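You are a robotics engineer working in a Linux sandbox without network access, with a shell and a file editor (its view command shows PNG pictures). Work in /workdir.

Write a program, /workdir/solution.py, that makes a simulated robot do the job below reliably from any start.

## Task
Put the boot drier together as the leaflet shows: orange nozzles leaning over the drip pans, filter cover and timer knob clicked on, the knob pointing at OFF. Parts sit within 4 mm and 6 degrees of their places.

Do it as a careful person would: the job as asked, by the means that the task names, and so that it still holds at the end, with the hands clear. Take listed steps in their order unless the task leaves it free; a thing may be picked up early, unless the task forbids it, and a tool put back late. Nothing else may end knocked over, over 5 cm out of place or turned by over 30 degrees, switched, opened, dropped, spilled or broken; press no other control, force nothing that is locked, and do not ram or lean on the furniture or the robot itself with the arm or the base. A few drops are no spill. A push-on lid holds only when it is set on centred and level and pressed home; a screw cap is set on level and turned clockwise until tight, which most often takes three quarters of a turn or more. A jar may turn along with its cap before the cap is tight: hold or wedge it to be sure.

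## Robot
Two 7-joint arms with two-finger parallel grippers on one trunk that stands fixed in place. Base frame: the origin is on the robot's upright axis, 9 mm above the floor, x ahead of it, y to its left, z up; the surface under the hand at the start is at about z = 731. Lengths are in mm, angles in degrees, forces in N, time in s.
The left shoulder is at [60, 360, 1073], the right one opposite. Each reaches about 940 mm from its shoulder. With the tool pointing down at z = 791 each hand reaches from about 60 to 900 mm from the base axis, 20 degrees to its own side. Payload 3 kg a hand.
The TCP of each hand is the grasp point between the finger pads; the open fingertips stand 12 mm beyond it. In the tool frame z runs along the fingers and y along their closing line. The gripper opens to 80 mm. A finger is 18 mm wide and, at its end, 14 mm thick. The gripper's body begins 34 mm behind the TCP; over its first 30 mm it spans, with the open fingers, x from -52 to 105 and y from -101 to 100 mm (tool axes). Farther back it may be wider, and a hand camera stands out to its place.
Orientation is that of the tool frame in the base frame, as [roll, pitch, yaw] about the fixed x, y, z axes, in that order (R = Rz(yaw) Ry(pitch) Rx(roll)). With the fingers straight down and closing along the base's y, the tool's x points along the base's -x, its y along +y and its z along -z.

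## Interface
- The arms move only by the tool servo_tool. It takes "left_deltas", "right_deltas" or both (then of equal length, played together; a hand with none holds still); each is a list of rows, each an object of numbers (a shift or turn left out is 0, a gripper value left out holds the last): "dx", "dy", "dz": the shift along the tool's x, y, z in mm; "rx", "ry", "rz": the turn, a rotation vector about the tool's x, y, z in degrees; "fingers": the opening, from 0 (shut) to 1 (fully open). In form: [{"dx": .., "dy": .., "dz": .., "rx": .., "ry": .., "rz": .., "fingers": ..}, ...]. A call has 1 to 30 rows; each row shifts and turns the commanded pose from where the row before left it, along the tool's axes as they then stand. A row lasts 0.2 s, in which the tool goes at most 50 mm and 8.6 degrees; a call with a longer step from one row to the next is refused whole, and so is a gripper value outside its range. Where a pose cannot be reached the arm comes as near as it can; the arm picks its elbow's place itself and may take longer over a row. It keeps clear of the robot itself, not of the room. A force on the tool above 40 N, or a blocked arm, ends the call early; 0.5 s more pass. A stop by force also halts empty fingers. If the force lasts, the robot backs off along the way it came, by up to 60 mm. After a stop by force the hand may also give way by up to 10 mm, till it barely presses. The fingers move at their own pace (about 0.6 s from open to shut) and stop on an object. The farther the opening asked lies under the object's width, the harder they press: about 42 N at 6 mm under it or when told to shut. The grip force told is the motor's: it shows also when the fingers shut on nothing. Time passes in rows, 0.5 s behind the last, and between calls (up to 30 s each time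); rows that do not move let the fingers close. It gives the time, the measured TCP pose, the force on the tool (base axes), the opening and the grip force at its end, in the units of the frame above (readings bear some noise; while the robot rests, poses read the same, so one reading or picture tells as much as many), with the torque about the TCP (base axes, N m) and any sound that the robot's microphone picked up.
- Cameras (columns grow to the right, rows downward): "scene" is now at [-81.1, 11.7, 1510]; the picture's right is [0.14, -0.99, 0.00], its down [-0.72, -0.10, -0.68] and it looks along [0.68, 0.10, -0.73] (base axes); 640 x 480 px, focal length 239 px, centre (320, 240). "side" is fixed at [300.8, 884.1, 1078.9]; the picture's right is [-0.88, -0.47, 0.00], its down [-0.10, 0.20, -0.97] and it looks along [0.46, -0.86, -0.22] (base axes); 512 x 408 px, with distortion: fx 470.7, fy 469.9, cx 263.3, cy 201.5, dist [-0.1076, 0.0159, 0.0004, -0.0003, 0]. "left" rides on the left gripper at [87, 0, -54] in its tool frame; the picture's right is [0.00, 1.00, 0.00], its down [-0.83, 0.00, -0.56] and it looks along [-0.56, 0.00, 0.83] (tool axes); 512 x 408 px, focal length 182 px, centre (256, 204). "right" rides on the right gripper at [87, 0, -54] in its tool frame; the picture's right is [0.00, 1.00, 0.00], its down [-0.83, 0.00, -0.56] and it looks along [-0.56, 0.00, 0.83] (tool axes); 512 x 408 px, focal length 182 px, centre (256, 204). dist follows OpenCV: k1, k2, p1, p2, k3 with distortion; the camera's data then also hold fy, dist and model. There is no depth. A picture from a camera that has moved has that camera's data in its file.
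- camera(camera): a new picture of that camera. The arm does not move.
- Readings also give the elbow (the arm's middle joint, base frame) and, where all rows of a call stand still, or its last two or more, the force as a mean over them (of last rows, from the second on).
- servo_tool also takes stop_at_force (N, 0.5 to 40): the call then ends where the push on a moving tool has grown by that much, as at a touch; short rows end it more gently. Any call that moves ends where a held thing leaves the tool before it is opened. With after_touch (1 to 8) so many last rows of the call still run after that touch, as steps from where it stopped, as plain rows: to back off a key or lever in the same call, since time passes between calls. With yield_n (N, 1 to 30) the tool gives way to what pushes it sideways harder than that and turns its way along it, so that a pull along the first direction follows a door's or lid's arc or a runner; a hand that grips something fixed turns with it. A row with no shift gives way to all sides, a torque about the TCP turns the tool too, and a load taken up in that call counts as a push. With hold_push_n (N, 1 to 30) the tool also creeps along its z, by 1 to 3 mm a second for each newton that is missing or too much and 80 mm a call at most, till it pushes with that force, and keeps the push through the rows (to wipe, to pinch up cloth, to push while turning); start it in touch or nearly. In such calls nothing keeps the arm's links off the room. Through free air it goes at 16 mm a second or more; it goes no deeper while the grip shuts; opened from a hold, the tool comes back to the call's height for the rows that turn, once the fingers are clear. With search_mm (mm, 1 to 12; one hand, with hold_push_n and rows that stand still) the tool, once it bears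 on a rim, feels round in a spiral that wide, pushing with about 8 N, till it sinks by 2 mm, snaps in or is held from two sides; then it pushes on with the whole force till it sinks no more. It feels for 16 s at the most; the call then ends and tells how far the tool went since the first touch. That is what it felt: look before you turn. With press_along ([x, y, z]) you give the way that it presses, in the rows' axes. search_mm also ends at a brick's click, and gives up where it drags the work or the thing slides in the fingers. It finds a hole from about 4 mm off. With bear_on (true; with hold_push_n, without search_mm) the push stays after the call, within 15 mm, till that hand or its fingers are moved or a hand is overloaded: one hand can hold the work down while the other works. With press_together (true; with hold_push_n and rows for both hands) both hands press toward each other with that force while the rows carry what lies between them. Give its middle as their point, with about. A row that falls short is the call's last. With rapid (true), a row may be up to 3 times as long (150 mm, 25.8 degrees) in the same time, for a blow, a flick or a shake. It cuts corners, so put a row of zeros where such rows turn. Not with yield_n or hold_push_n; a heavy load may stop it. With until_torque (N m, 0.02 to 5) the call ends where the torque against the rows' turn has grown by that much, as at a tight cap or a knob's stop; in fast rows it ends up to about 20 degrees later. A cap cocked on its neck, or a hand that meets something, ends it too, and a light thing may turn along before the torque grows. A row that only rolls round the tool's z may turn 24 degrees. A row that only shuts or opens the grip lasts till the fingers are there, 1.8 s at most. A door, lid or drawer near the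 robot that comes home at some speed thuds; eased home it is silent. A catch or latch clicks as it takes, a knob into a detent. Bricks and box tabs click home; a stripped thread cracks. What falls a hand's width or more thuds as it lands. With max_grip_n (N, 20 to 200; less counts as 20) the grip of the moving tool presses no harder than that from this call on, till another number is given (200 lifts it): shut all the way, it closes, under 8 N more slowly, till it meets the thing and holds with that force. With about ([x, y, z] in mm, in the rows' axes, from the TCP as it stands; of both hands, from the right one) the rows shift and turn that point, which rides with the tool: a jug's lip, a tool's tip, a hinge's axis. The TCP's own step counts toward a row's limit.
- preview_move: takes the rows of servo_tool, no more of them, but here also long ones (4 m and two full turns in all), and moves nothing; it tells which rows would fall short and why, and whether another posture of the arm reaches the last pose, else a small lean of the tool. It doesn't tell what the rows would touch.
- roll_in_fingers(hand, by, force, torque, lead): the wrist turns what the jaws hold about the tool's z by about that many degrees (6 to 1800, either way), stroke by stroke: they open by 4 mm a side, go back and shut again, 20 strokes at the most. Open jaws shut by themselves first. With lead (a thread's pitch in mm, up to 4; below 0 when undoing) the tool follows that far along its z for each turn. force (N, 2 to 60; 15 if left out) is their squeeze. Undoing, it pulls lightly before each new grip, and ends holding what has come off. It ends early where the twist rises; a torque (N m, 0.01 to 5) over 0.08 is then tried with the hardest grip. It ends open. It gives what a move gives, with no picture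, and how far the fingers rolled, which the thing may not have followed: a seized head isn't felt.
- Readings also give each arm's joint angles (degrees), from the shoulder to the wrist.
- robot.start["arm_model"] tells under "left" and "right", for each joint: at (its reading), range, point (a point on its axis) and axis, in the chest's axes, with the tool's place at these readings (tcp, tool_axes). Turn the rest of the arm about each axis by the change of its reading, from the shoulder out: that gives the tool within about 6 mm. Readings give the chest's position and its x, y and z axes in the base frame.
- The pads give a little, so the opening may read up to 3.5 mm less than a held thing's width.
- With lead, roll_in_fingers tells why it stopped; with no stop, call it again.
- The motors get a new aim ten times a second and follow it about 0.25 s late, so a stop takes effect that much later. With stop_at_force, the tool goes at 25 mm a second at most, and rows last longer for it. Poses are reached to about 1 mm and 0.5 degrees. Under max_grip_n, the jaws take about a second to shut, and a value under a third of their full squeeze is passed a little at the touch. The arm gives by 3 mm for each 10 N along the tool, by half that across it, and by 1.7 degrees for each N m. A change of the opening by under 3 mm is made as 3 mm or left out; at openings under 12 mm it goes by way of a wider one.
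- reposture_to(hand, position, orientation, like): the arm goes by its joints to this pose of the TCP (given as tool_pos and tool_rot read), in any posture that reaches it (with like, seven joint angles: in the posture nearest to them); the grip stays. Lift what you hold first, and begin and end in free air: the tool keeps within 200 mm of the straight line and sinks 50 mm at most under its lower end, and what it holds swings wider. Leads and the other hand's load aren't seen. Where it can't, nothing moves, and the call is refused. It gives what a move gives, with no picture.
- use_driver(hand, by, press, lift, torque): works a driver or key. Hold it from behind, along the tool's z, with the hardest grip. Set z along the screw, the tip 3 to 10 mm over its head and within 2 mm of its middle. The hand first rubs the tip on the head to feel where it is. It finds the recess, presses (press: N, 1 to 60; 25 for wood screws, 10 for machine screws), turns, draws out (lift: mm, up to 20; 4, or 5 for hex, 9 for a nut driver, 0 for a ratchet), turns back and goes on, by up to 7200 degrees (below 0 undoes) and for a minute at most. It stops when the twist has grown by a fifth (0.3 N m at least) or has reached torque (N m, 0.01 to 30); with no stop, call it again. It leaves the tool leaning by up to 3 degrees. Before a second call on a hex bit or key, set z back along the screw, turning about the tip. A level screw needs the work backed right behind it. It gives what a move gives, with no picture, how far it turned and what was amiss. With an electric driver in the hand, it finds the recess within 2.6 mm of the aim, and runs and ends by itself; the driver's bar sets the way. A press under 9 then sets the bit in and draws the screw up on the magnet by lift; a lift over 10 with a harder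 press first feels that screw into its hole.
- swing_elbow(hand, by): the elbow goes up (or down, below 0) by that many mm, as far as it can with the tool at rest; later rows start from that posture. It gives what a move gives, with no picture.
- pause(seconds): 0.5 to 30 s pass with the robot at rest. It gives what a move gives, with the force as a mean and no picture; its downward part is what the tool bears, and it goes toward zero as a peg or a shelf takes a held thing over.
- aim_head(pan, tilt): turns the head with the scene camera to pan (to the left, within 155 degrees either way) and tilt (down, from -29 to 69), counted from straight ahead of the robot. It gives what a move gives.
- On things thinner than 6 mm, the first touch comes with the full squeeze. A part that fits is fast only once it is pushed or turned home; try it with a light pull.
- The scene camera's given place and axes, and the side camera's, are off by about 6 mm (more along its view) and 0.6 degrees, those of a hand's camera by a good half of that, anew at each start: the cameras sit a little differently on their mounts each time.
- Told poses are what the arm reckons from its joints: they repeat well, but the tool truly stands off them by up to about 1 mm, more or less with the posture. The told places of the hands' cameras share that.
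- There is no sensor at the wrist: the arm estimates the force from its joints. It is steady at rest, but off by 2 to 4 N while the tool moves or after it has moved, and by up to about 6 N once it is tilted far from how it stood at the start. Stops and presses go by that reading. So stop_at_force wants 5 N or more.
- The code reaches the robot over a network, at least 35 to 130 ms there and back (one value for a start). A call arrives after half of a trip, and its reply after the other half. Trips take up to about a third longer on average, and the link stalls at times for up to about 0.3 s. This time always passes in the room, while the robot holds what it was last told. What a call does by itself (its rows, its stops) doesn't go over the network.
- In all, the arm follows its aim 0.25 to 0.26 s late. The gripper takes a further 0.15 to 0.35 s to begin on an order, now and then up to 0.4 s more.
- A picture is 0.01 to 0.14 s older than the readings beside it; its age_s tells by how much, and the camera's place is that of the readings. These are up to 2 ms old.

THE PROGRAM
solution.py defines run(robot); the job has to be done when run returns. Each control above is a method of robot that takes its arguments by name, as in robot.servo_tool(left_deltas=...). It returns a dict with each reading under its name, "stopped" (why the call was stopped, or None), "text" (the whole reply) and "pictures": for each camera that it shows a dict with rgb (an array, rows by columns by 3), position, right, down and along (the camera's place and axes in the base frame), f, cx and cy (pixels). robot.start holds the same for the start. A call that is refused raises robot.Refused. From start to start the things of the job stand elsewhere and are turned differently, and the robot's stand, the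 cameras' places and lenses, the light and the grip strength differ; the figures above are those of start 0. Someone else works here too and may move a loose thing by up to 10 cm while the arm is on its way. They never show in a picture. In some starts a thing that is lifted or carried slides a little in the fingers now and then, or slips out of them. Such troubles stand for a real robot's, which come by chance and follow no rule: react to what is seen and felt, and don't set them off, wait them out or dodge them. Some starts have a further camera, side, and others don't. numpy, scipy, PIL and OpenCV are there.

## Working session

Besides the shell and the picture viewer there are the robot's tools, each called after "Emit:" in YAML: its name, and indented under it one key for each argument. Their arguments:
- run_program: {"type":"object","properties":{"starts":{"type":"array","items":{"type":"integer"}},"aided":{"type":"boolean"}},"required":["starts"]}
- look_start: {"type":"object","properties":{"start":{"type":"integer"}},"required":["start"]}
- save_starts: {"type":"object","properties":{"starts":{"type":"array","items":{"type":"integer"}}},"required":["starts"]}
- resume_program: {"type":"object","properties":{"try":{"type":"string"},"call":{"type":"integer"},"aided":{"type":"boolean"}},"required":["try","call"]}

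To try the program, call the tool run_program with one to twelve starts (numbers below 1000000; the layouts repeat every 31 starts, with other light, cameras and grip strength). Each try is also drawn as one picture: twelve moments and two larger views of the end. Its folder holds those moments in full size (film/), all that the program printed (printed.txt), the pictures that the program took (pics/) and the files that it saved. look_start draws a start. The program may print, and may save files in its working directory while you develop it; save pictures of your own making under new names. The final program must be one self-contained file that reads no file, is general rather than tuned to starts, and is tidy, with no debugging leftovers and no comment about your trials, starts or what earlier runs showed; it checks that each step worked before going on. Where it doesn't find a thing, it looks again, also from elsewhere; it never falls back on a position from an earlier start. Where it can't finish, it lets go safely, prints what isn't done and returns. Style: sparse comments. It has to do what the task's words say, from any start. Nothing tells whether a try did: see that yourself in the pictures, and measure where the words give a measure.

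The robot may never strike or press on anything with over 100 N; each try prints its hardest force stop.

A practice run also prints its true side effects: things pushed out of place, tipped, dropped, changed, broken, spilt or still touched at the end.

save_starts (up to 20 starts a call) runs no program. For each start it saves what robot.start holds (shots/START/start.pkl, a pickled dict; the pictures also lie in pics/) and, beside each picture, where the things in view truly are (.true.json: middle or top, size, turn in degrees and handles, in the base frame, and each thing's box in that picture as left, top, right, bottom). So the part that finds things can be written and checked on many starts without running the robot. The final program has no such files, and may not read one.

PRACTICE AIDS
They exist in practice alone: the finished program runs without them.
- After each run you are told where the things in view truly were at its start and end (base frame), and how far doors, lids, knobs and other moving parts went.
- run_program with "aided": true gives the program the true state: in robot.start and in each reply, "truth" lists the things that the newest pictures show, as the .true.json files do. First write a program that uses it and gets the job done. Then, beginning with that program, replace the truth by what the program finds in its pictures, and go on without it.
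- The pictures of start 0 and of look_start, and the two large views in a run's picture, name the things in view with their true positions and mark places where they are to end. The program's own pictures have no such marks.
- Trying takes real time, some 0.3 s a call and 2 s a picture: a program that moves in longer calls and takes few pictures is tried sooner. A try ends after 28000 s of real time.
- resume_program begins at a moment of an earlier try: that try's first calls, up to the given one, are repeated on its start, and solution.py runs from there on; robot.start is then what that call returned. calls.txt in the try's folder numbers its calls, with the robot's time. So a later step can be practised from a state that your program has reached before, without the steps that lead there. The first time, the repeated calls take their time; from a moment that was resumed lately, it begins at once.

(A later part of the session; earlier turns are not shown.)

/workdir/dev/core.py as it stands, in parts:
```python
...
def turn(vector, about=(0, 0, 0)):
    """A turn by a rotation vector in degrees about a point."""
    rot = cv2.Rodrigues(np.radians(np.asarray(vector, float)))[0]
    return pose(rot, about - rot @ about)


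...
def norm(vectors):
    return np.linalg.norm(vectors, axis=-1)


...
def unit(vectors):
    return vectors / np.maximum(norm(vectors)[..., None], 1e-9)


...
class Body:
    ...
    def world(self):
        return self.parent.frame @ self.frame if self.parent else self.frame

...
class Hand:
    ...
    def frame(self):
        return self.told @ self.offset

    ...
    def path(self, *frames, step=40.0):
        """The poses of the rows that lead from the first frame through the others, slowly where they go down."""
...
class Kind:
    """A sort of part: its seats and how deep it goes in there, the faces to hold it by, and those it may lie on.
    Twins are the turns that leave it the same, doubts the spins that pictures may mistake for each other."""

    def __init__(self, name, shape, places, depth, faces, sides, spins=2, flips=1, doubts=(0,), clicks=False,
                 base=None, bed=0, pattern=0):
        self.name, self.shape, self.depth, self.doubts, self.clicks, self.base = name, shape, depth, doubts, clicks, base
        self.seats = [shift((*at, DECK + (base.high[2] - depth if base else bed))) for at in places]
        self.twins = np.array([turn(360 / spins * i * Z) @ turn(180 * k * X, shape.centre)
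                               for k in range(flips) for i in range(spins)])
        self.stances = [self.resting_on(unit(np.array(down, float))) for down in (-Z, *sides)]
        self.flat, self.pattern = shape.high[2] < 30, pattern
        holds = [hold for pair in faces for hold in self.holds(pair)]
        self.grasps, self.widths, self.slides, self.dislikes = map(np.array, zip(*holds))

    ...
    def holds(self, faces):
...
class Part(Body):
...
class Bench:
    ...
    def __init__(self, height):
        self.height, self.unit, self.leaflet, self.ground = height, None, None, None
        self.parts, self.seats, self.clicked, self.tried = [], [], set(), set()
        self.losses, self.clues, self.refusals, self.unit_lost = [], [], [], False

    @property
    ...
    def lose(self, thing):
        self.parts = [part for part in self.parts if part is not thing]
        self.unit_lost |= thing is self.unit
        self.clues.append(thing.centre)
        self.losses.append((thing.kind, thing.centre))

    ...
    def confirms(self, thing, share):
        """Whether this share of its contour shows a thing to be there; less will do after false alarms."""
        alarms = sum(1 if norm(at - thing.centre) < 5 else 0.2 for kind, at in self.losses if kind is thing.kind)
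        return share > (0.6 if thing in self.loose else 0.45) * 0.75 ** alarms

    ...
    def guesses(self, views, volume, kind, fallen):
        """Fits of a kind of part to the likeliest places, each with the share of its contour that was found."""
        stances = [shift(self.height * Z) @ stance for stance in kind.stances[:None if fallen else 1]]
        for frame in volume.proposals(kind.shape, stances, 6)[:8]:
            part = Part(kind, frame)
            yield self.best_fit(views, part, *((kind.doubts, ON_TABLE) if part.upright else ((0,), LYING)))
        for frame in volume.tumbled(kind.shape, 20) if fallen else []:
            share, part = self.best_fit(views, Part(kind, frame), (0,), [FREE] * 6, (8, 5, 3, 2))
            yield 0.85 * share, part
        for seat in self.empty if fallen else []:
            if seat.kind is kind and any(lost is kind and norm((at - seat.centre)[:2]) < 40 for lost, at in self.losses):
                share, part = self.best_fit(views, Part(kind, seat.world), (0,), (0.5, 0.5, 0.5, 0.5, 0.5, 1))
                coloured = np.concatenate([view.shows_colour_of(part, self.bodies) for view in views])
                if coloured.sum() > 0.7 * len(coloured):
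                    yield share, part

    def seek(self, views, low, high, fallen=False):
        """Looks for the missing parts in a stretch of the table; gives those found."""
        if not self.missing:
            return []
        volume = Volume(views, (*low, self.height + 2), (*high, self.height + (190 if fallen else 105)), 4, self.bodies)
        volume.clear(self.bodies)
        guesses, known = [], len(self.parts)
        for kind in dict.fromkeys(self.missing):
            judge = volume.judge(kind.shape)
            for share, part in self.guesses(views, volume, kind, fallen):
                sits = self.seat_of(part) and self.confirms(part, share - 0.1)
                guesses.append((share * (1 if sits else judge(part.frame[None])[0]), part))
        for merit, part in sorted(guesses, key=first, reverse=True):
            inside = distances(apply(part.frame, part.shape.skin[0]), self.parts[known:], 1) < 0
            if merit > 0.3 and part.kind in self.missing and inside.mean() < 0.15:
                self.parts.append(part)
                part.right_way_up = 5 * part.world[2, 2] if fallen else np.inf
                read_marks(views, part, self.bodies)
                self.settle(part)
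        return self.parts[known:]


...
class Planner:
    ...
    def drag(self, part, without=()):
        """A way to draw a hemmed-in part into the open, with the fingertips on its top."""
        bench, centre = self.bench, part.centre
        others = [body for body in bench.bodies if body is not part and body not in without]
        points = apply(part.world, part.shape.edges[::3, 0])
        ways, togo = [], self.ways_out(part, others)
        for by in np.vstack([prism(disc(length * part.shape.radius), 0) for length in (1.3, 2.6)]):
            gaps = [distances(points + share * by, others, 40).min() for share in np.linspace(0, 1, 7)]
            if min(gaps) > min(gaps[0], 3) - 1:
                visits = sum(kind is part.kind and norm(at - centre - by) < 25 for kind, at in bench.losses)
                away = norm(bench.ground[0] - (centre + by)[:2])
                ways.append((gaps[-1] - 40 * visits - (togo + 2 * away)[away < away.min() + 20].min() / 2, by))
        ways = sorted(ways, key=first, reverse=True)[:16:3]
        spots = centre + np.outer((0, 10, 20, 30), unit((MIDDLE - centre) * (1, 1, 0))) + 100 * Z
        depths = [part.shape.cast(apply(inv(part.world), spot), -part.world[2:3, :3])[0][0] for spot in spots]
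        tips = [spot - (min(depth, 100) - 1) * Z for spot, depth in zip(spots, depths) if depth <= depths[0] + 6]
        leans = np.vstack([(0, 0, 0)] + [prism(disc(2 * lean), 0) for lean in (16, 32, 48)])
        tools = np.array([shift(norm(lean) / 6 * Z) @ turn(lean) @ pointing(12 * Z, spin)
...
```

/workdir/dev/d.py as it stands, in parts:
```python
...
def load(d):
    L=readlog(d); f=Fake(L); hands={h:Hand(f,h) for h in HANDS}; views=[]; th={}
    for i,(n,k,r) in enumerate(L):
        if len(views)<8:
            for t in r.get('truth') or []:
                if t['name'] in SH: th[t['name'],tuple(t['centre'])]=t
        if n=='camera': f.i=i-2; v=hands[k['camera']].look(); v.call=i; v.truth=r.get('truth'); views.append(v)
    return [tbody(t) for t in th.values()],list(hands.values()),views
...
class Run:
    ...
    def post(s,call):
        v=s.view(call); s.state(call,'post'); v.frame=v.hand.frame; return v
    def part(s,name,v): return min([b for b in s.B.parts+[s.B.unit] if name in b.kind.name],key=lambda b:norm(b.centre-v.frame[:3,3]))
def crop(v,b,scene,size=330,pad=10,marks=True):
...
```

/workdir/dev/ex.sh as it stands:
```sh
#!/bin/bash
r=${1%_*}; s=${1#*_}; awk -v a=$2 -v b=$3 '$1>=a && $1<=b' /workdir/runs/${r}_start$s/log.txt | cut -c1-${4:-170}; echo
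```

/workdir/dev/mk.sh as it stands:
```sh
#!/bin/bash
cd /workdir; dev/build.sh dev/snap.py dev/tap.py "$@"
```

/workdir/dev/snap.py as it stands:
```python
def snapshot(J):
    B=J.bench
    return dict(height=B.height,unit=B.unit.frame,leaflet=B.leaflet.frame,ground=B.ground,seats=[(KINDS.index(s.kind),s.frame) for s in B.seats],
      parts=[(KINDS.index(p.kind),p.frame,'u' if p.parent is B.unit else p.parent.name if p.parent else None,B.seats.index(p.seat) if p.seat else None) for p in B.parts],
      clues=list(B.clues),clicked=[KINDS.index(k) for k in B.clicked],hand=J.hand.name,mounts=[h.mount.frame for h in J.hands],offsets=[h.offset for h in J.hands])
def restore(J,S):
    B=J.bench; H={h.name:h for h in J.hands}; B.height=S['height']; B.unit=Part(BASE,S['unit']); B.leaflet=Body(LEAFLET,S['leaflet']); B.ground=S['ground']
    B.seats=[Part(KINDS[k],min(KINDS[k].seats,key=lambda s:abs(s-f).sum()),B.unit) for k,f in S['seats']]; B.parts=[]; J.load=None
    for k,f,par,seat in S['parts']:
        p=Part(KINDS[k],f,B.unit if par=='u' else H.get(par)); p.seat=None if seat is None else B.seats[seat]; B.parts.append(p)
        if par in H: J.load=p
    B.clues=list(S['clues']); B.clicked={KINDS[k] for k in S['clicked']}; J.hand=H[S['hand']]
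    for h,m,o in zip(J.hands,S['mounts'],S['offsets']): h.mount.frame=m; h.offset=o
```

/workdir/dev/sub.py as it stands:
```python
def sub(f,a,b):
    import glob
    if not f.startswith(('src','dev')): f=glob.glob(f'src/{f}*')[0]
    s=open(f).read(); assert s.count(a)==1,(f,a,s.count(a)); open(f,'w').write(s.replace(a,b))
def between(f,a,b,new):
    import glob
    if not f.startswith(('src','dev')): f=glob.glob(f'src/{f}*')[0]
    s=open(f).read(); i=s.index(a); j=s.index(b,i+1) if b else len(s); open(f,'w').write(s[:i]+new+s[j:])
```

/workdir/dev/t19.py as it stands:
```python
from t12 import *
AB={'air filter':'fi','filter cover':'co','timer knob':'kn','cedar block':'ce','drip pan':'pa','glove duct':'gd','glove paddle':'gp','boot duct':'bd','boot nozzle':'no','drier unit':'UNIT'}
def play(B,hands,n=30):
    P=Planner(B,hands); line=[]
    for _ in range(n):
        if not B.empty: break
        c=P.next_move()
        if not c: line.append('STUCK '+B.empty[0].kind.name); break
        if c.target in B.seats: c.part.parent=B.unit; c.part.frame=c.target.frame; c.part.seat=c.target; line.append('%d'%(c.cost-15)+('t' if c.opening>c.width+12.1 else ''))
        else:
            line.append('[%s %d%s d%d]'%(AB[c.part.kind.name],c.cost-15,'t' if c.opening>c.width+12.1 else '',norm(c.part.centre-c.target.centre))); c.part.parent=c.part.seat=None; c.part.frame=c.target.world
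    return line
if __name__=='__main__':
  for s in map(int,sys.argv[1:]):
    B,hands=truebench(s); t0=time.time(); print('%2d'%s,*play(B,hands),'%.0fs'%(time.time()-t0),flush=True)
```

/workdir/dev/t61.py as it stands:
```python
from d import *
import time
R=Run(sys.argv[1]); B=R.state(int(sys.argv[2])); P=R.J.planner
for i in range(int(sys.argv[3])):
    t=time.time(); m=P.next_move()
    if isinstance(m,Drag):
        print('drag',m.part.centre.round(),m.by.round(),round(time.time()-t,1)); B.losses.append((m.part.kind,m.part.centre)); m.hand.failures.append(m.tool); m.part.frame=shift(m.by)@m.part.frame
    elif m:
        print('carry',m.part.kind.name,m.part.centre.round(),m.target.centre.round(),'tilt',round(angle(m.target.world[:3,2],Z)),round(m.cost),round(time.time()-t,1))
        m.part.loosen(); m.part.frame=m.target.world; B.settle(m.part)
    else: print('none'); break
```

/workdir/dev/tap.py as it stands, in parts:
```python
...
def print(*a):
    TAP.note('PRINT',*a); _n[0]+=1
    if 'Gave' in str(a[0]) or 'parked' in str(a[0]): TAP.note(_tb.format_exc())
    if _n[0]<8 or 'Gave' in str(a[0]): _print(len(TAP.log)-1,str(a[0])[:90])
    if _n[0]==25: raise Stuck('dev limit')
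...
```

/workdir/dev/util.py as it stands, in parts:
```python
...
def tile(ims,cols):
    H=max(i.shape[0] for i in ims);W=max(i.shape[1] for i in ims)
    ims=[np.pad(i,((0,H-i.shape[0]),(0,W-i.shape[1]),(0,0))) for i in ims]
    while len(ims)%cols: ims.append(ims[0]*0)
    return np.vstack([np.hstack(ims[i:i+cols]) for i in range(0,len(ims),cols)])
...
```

```bash
cd /workdir && export OMP_NUM_THREADS=1 && cat > dev/t67.py <<'E'
from d import *
R=Run('034_358'); ims=[]
C=[i for i in range(290,359) if R.L[i][0]=='camera']; print(C)
for c in (C[0],[c for c in C if c>329][0],C[-1]):
    v=R.post(c); b=R.part('boot duct',v); im=crop(v,b,R.B.bodies,size=330,marks=False)
    ims.append((255*(im/255.)**0.45).astype(np.uint8))
cv2.imwrite('pics/k.png',tile(ims,3))
E
python3 dev/t67.py; python3 dev/ev.py 01 02 03 2>/dev/null | grep "t1[78][0-9]" | cut -c1-200
```

```text
[290, 294, 299, 320, 323, 326, 329, 335, 340, 348, 351, 358]
013_start10 583 calls 1050.9 s 26 carries 9 slid? 16 ['cedar block 1.0 z0.7 y0 t180', 'timer knob 0.7 z0.7 y0 t0']
013_start11 500 calls 918.6 s 18 carries 5 slid? 16 ['boot duct 1.6 z0.7 y0 t180', 'drip pan 0.6 z0.7 y0 t180', 'timer knob 0.4 z0.7 y0 t0']
016_start112 581 calls 1149.7 s 21 carries 8 slid? 16 ['glove duct 0.2 z0.7 y-1 t180', 'timer knob 0.5 z0.7 y0 t0']
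019_start231 717 calls 1355.8 s 25 carries 7 slid? 16 ['boot duct 1.0 z0.7 y0 t180', 'boot nozzle 73.6 z-89.3 y-6 t71', 'timer knob 0.8 z0.7 y0 t0']
021_start231 570 calls 1075.5 s 23 carries 9 slid? 16 ['cedar block 0.5 z0.7 y0 t180', 'timer knob 0.5 z0.7 y0 t0']
```

View /workdir/pics/k.png

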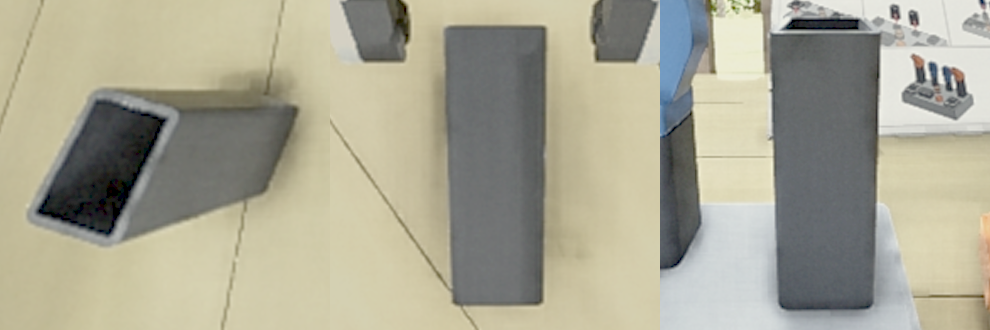

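```bash
cd /workdir && export OMP_NUM_THREADS=1 && cat > dev/t68.py <<'E'
import pickle,glob,numpy as np
from scipy.spatial.transform import Rotation as Ro
for f in sorted(glob.glob('runs/0[1-9]*/log.pkl')):
    try: L=pickle.load(open(f,'rb'))
    except Exception: continue
    def held(i):
        r=L[i][2]
        for h in('left','right'):
            if r.get(h+'_grasp_force',0)>15 and r[h+'_width']>8:
                T=[t for t in r.get('truth') or [] if 'centre' in t and t['name'] not in('drier unit','leaflet')]
                if T: return h,min(T,key=lambda t:np.linalg.norm((np.array(t['centre'])-r[h+'_tool_pos'])*(1,1,.4)))
    for i in range(2,len(L)-3):
        r=L[i][2]
        if 'left the tool' not in (r.get('stopped') or ''): continue
        H=held(i-1) or held(i-2)
        if not H or not('duct' in H[1]['name'] or 'cedar' in H[1]['name']): continue
        h,t=H; p0=np.array(L[i-1][2].get(h+'_tool_pos',L[i-2][2][h+'_tool_pos'])); at=np.array(r[h+'_tool_pos'])+np.array(t['centre'])-p0
        out=''; ax=None; Rt=np.eye(3); prev=None; c0=None
        for j in range(i+3,len(L)):
            if L[j][0]!='servo_tool': continue
            G=held(j)
            if G and G[1]['name']==t['name'] and (c0 is not None and np.linalg.norm(np.array(G[1]['centre'])-last)<(900 if prev is not None else 40) or c0 is None and 45<G[1]['tilt']<135):
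                M=Ro.from_euler('xyz',L[j][2][G[0]+'_tool_rot'],degrees=True).as_matrix(); last=np.array(G[1]['centre'])
                if c0 is None: c0=last
                if prev is not None: Rt=M@prev.T@Rt
                prev=M
                if not 30<G[1]['tilt']<150: ax=Rt.T@np.array([0,0,1 if G[1]['tilt']<90 else -1]); break
            else: prev=None
        if ax is not None:
            d=(c0-at)[:2]; print(f[5:8],f.split('start')[1][:-8],t['name'][:5],'h',round(at[2]-c0[2]),'dist',round(np.linalg.norm(d)),'along',round(d@ax[:2]),end=' | ')
        else:
            T=[u for j in range(i+1,min(i+14,len(L))) for u in L[j][2].get('truth') or [] if u['name']==t['name']]
            print(t['name'][:5],'tilt',min(T[-4:],key=lambda u:np.linalg.norm((np.array(u['centre'])-at)[:2]))['tilt'] if T else None,end=' | ')
E
python3 dev/t68.py
```

```text
boot  tilt 90 | cedar tilt 180 | 013 10 boot  h 136 dist 77 along 75 | 013 11 boot  h 143 dist 64 along 64 | glove tilt 90 | Traceback (most recent call last):
  File "/workdir/dev/t68.py", line 17, in <module>
    h,t=H; p0=np.array(L[i-1][2].get(h+'_tool_pos',L[i-2][2][h+'_tool_pos'])); at=np.array(r[h+'_tool_pos'])+np.array(t['centre'])-p0
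                                                   ~~~~~~~~~^^^^^^^^^^^^^^^
KeyError: 'left_tool_pos'
```

```bash
cd /workdir && export OMP_NUM_THREADS=1 && sed -i "s/L\[i-1\]\[2\].get(h+'_tool_pos',L\[i-2\]\[2\]\[h+'_tool_pos'\])/L[i-1][2].get(h+'_tool_pos') or L[i-2][2][h+'_tool_pos']/" dev/t68.py && python3 dev/t68.py; grep -n "twins\|right_way_up" src/*.py | cut -c1-170; grep -n "^def read_marks" -A22 src/35_seek.py
```

```text
boot  tilt 90 | cedar tilt 180 | 013 10 boot  h 136 dist 77 along 75 | 013 11 boot  h 143 dist 64 along 64 | glove tilt 90 | 016 112 glove h 99 dist 159 along -105 | 019 231 boot  h 178 dist 449 along 429 | 019 231 boot  h 132 dist 94 along 94 | boot  tilt 180 | glove tilt 90 | glove tilt 90 | glove tilt 90 | 020 112 glove h 51 dist 42 along 8 | 020 112 glove h 63 dist 59 along 23 | 020 112 glove h 106 dist 8 along 7 | 020 112 boot  h 136 dist 114 along 110 | 021 231 cedar h 102 dist 106 along 105 | boot  tilt 0 | cedar tilt 0 | 024 308 glove h 135 dist 87 along 87 | 026 316 boot  h 135 dist 92 along 92 | boot  tilt 0 | 026 318 glove h 119 dist 74 along 73 | cedar tilt 180 | 028 314 glove h 123 dist 110 along 91 | boot  tilt 0 | glove tilt 0 | 032 337 cedar h 45 dist 66 along -53 | 034 360 glove h 118 dist 178 along -72 | 035 363 glove h 119 dist 87 along -82 | 035 363 glove h 103 dist 14 along -13 | src/35_seek.py:57:def set_right_way_up(views, part, scene):
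src/35_seek.py:63:        part.right_way_up += sign * weight * np.clip(np.log(pattern / part.kind.pattern), -1, 1)
src/35_seek.py:64:    part.frame, part.right_way_up = frames[-1 if part.right_way_up < 0 else 1], abs(part.right_way_up)
src/35_seek.py:70:        set_right_way_up(views, part, scene)
src/45_kinds.py:30:        self.twins = np.array([turn(360 / spins * i * Z) @ turn(180 * k * X, shape.centre)
src/45_kinds.py:53:        turned = norm(Rotation.from_matrix((offset @ self.twins)[:, :3, :3]).as_rotvec(degrees=True)).min()
src/45_kinds.py:88:        self.kind, self.seat, self.right_way_up = kind, None, 0
src/45_kinds.py:96:        return (self.world @ self.kind.twins)[:, 2, 2].max() > 0.99
src/50_bench.py:114:            part.frame = max(part.frame @ part.kind.twins, key=np.trace)
src/50_bench.py:271:                part.right_way_up = 5 * part.world[2, 2] if fallen else np.inf
src/60_plan.py:106:        self.twists, self.twins = (np.array(a) for a in zip(*itertools.product(twists, kind.twins)))
src/60_plan.py:107:        ways, grasps = np.indices((len(self.twins), len(kind.grasps))).reshape(2, -1)
src/60_plan.py:117:        self.costs = self.costs.reshape(len(hands), len(self.twins), -1)
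src/60_plan.py:122:        tools = self.place.world @ self.twins[ways] @ self.place.kind.grasps[grasps]
src/60_plan.py:163:        self.held = inv(target.twins[target.costs[index, :, grasp].argmin()] @ kind.grasps[grasp])
src/65_planner.py:57:        down = -max(part.world @ kind.twins, key=lambda frame: frame[2, 2])[2, :3]
67:def read_marks(views, part, scene):
68-    """Settles what a loose part's outline leaves open."""
69-    if part.kind.pattern:
70-        set_right_way_up(views, part, scene)
71-    if part.shape is KNOB and part.world[2, 2] > 0.9:
72-        find_mark(views, part, scene)
73-
74-
75-class Volume:
76-    """The paints that some pictures show at the nodes of a grid in space."""
77-
78-    def __init__(self, views, low, high, pitch, screens=()):
79-        self.low, self.pitch = np.array(low, float), pitch
80-        self.size = tuple(np.ceil((high - self.low) / pitch).astype(int))
81-        self.nodes = nodes = self.low + pitch * np.indices(self.size).reshape(3, -1).T
82-        self.counts = np.zeros((len(nodes), HIDDEN + 1), np.uint8)
83-        for view in views:
84-            self.counts[np.arange(len(nodes)), view.paint_at(nodes, screens)] += 1
85-        self.seen = np.maximum(len(views) - self.counts[:, HIDDEN], min(len(views), 3)).astype(np.float32)
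86-
87-    def clear(self, bodies):
88-        taken = distances(self.nodes, bodies, 3) < 3
89-        self.counts[taken] = 0
```

```bash
cd /workdir && export OMP_NUM_THREADS=1 && cp -r src old/src_ctx8b && python3 - <<'E'
import sys; sys.path.insert(0,'dev')
from sub import *
sub('45','''        self.twins = np.array([turn(360 / spins * i * Z) @ turn(180 * k * X, shape.centre)
                               for k in range(flips) for i in range(spins)])
''','''        self.twins = np.array([turn(360 / spins * i * Z) for i in range(spins)])
        self.likenesses = np.vstack([self.twins @ turn(180 * i * X, shape.centre) for i in range(flips)])
''')
sub('45','''    Twins are the turns that leave it the same, doubts the spins that pictures may mistake for each other."""''',
'''    Twins are the spins that leave it the same; likenesses also turn it end over end if its ends are alike.
    Doubts are the spins that pictures may mistake for each other."""''')
sub('45','(offset @ self.twins)','(offset @ self.likenesses)')
sub('45','(self.world @ self.kind.twins)','(self.world @ self.kind.likenesses)')
sub('50','max(part.frame @ part.kind.twins, key=np.trace)','max(part.frame @ part.kind.likenesses, key=np.trace)')
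sub('65','down = -max(part.world @ kind.twins, key=lambda frame: frame[2, 2])[2, :3]','down = -part.world[2, :3]')
sub('50','self.losses.append((thing.kind, thing.centre))','self.losses[thing.kind].append(Part(thing.kind, thing.world))')
sub('50','''        self.losses, self.clues, self.refusals, self.unit_lost = [], [], [], False
''','''        self.losses, self.clues, self.refusals, self.unit_lost = collections.defaultdict(list), [], [], False
''')
sub('50','sum(1 if norm(at - thing.centre) < 5 else 0.2 for kind, at in self.losses if kind is thing.kind)','sum(1 if norm(lost.centre - thing.centre) < 5 else 0.2 for lost in self.losses[thing.kind])')
sub('50','any(lost is kind and norm((at - seat.centre)[:2]) < 40 for lost, at in self.losses)','any(norm((lost.centre - seat.centre)[:2]) < 40 for lost in self.losses[kind])')
sub('65','sum(kind is part.kind and norm(at - centre - by) < 25 for kind, at in bench.losses)','sum(norm(lost.centre - centre - by) < 25 for lost in bench.losses[part.kind])')
sub('50','''                self.parts.append(part)
''','''                self.parts.append(part)
                self.choose_top(part)
''')
sub('50','''    def seek(self, views''','''    def choose_top(self, part):
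        """Of a part's two like ends, takes that for its top which is up or, if it fell over, points away from there."""
        top = 3 * Z
        for lost in self.losses[part.kind][-1:]:
            top = top + 2 * lost.frame[:3, 2] + lost.frame[2, 2] * unit((part.centre - lost.centre) * (1, 1, 0))
        part.frame = max(part.frame @ part.kind.likenesses[::len(part.kind.twins)], key=lambda frame: frame[:3, 2] @ top)

    def seek(self, views''')
sub('dev/t61.py','B.losses.append((m.part.kind,m.part.centre))','B.losses[m.part.kind].append(Part(m.part.kind,m.part.world))')
E
grep -n "losses" src/*.py dev/tap.py dev/snap.py | cut -c1-60; dev/mk.sh; python3 dev/t61.py 034_358 329 3; python3 dev/t61.py 032_337 165 3; python3 dev/t61.py 035_363 240 3
```

```text
src/50_bench.py:30:        self.losses, self.clues, self.ref
src/50_bench.py:78:        self.losses[thing.kind].append(Pa
src/50_bench.py:89:        alarms = sum(1 if norm(lost.centr
src/50_bench.py:249:            if seat.kind is kind and any
src/50_bench.py:258:        for lost in self.losses[part.kin
src/65_planner.py:82:                visits = sum(norm(lost.
carry boot duct [925.  43. 787.] [500.  40. 787.] tilt 0 87 3.6
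carry boot duct [500.  40. 787.] [ 813. -225.  839.] tilt 0 17 0.4
carry boot duct [ 496. -242.  761.] [500. -20. 787.] tilt 0 45 0.4
carry cedar block [681.  55. 796.] [ 460. -180.  744.] tilt 90 82 6.1
carry cedar block [ 460. -180.  744.] [713. 111. 796.] tilt 0 56 1.8
carry drip pan [548. -13. 740.] [460. -60. 740.] tilt 0 73 0.7
carry glove duct [434. -78. 755.] [748.  47. 807.] tilt 0 16 4.8
drag [884.  63. 742.] [-21.  37.   0.] 2.0
drag [862. 100. 742.] [-4. 43.  0.] 5.6
```

```bash
cd /workdir && export OMP_NUM_THREADS=1 && dev/ex.sh 035_363 222 345 100 | grep "CARRY\|DRAG" ; dev/ex.sh 032_337 148 215 110 | grep "CARRY\|DRAG"; python3 dev/t61.py 035_363 240 7 | tail -4
```

```text
236 CARRY glove duct left cost 67 w 26 38.0 at [885.  63. 742.] lean 30 30 [480.  80. 743.] [-12.4  
257 CARRY glove duct left cost 16 w 30 42.0 at [434. -78. 755.] lean 0 0 seat [-0. -0. 46.]
279 CARRY glove duct left cost 32 w 26 38.0 at [481.  79. 743.] lean 45 45 seat [-8.8  0.  50.8]
303 CARRY glove duct left cost 32 w 26 38.0 at [474.  93. 743.] lean 45 45 seat [-8.8  0.  50.8]
326 CARRY glove paddle left cost 16 w 16.6 28.6 at [691. 416. 773.] lean 0 0 seat [-0.  0. 77.]
162 CARRY cedar block right cost 81 w 26 38.0 at [681.  55. 796.] lean 1 0 [ 540. -260.  744.] [-8.8  0.  13. 
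182 CARRY cedar block right cost 56 w 26 38.0 at [ 539. -260.  744.] lean 45 45 seat [ -3.7 -13.6  27.1]
204 CARRY drip pan left cost 28 w 64 76.0 at [601. 392. 740.] lean 0 0 seat [-0.  0. 21.]
carry glove duct [858. 143. 742.] [480. 140. 743.] tilt 90 60 0.3
carry glove duct [480. 140. 743.] [748. 123. 808.] tilt 0 32 0.2
carry glove paddle [691. 416. 773.] [748.  47. 865.] tilt 0 16 0.3
carry glove paddle [ 526. -163.  773.] [747. 123. 865.] tilt 0 17 0.2
```

```bash
cd /workdir && export OMP_NUM_THREADS=1 && python3 - <<'E'
import sys; sys.path.insert(0,'dev')
from sub import *
sub('45','''        holds = [hold for pair in faces for hold in self.holds(pair)]
''','''        holds = [(flip @ grasp, *rest) for pair in faces for grasp, *rest in self.holds(pair)
                 for flip in self.likenesses[::spins]]
''')
E
dev/mk.sh; python3 dev/t61.py 034_358 329 5; python3 dev/t61.py 032_337 165 2; python3 dev/t61.py 035_363 240 3; python3 dev/t19.py 0 7 14 28 108
```

```text
carry boot duct [925.  43. 787.] [500.  40. 787.] tilt 0 87 3.9
carry boot duct [500.  40. 787.] [ 813. -225.  839.] tilt 0 17 0.4
carry boot duct [ 496. -242.  761.] [500. -20. 787.] tilt 0 45 0.5
carry boot duct [500. -20. 787.] [771.  -9. 839.] tilt 0 18 0.3
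carry boot nozzle [645. 132. 784.] [ 800. -228.  913.] tilt 0 21 0.4
carry cedar block [681.  55. 796.] [ 540. -260.  744.] tilt 90 81 8.7
carry cedar block [ 540. -260.  744.] [713. 111. 796.] tilt 0 56 3.4
carry glove duct [884.  63. 742.] [480.  80. 743.] tilt 90 67 3.1
carry glove duct [480.  80. 743.] [748.  47. 807.] tilt 0 34 0.7
carry glove duct [434. -78. 755.] [748. 123. 808.] tilt 0 16 0.2
 0 15 3 10 28 13 13 3 11 [no 65t d476] 5 13 7 [bd 33 d278] 16 5 11 18s
 7 10 1 11 12 12 12 [bd 43t d368] 8 15 7 12 24 2 26 [no 25 d344] 5 18s
14 [fi 4 d378] [UNIT 31 d71] 15 2 10 8 27 13 1 29t 1 0 27 4 [no 41 d128] 22 3 10s
28 [UNIT 26 d54] 10 2 9 25 12 15 6 2 1 0 2 1 4 3 10s
108 10 1 10 9 12 29 2 3 [bd 69t d447] 7 3 1 1 3 [no 61t d375] 3 20s
```

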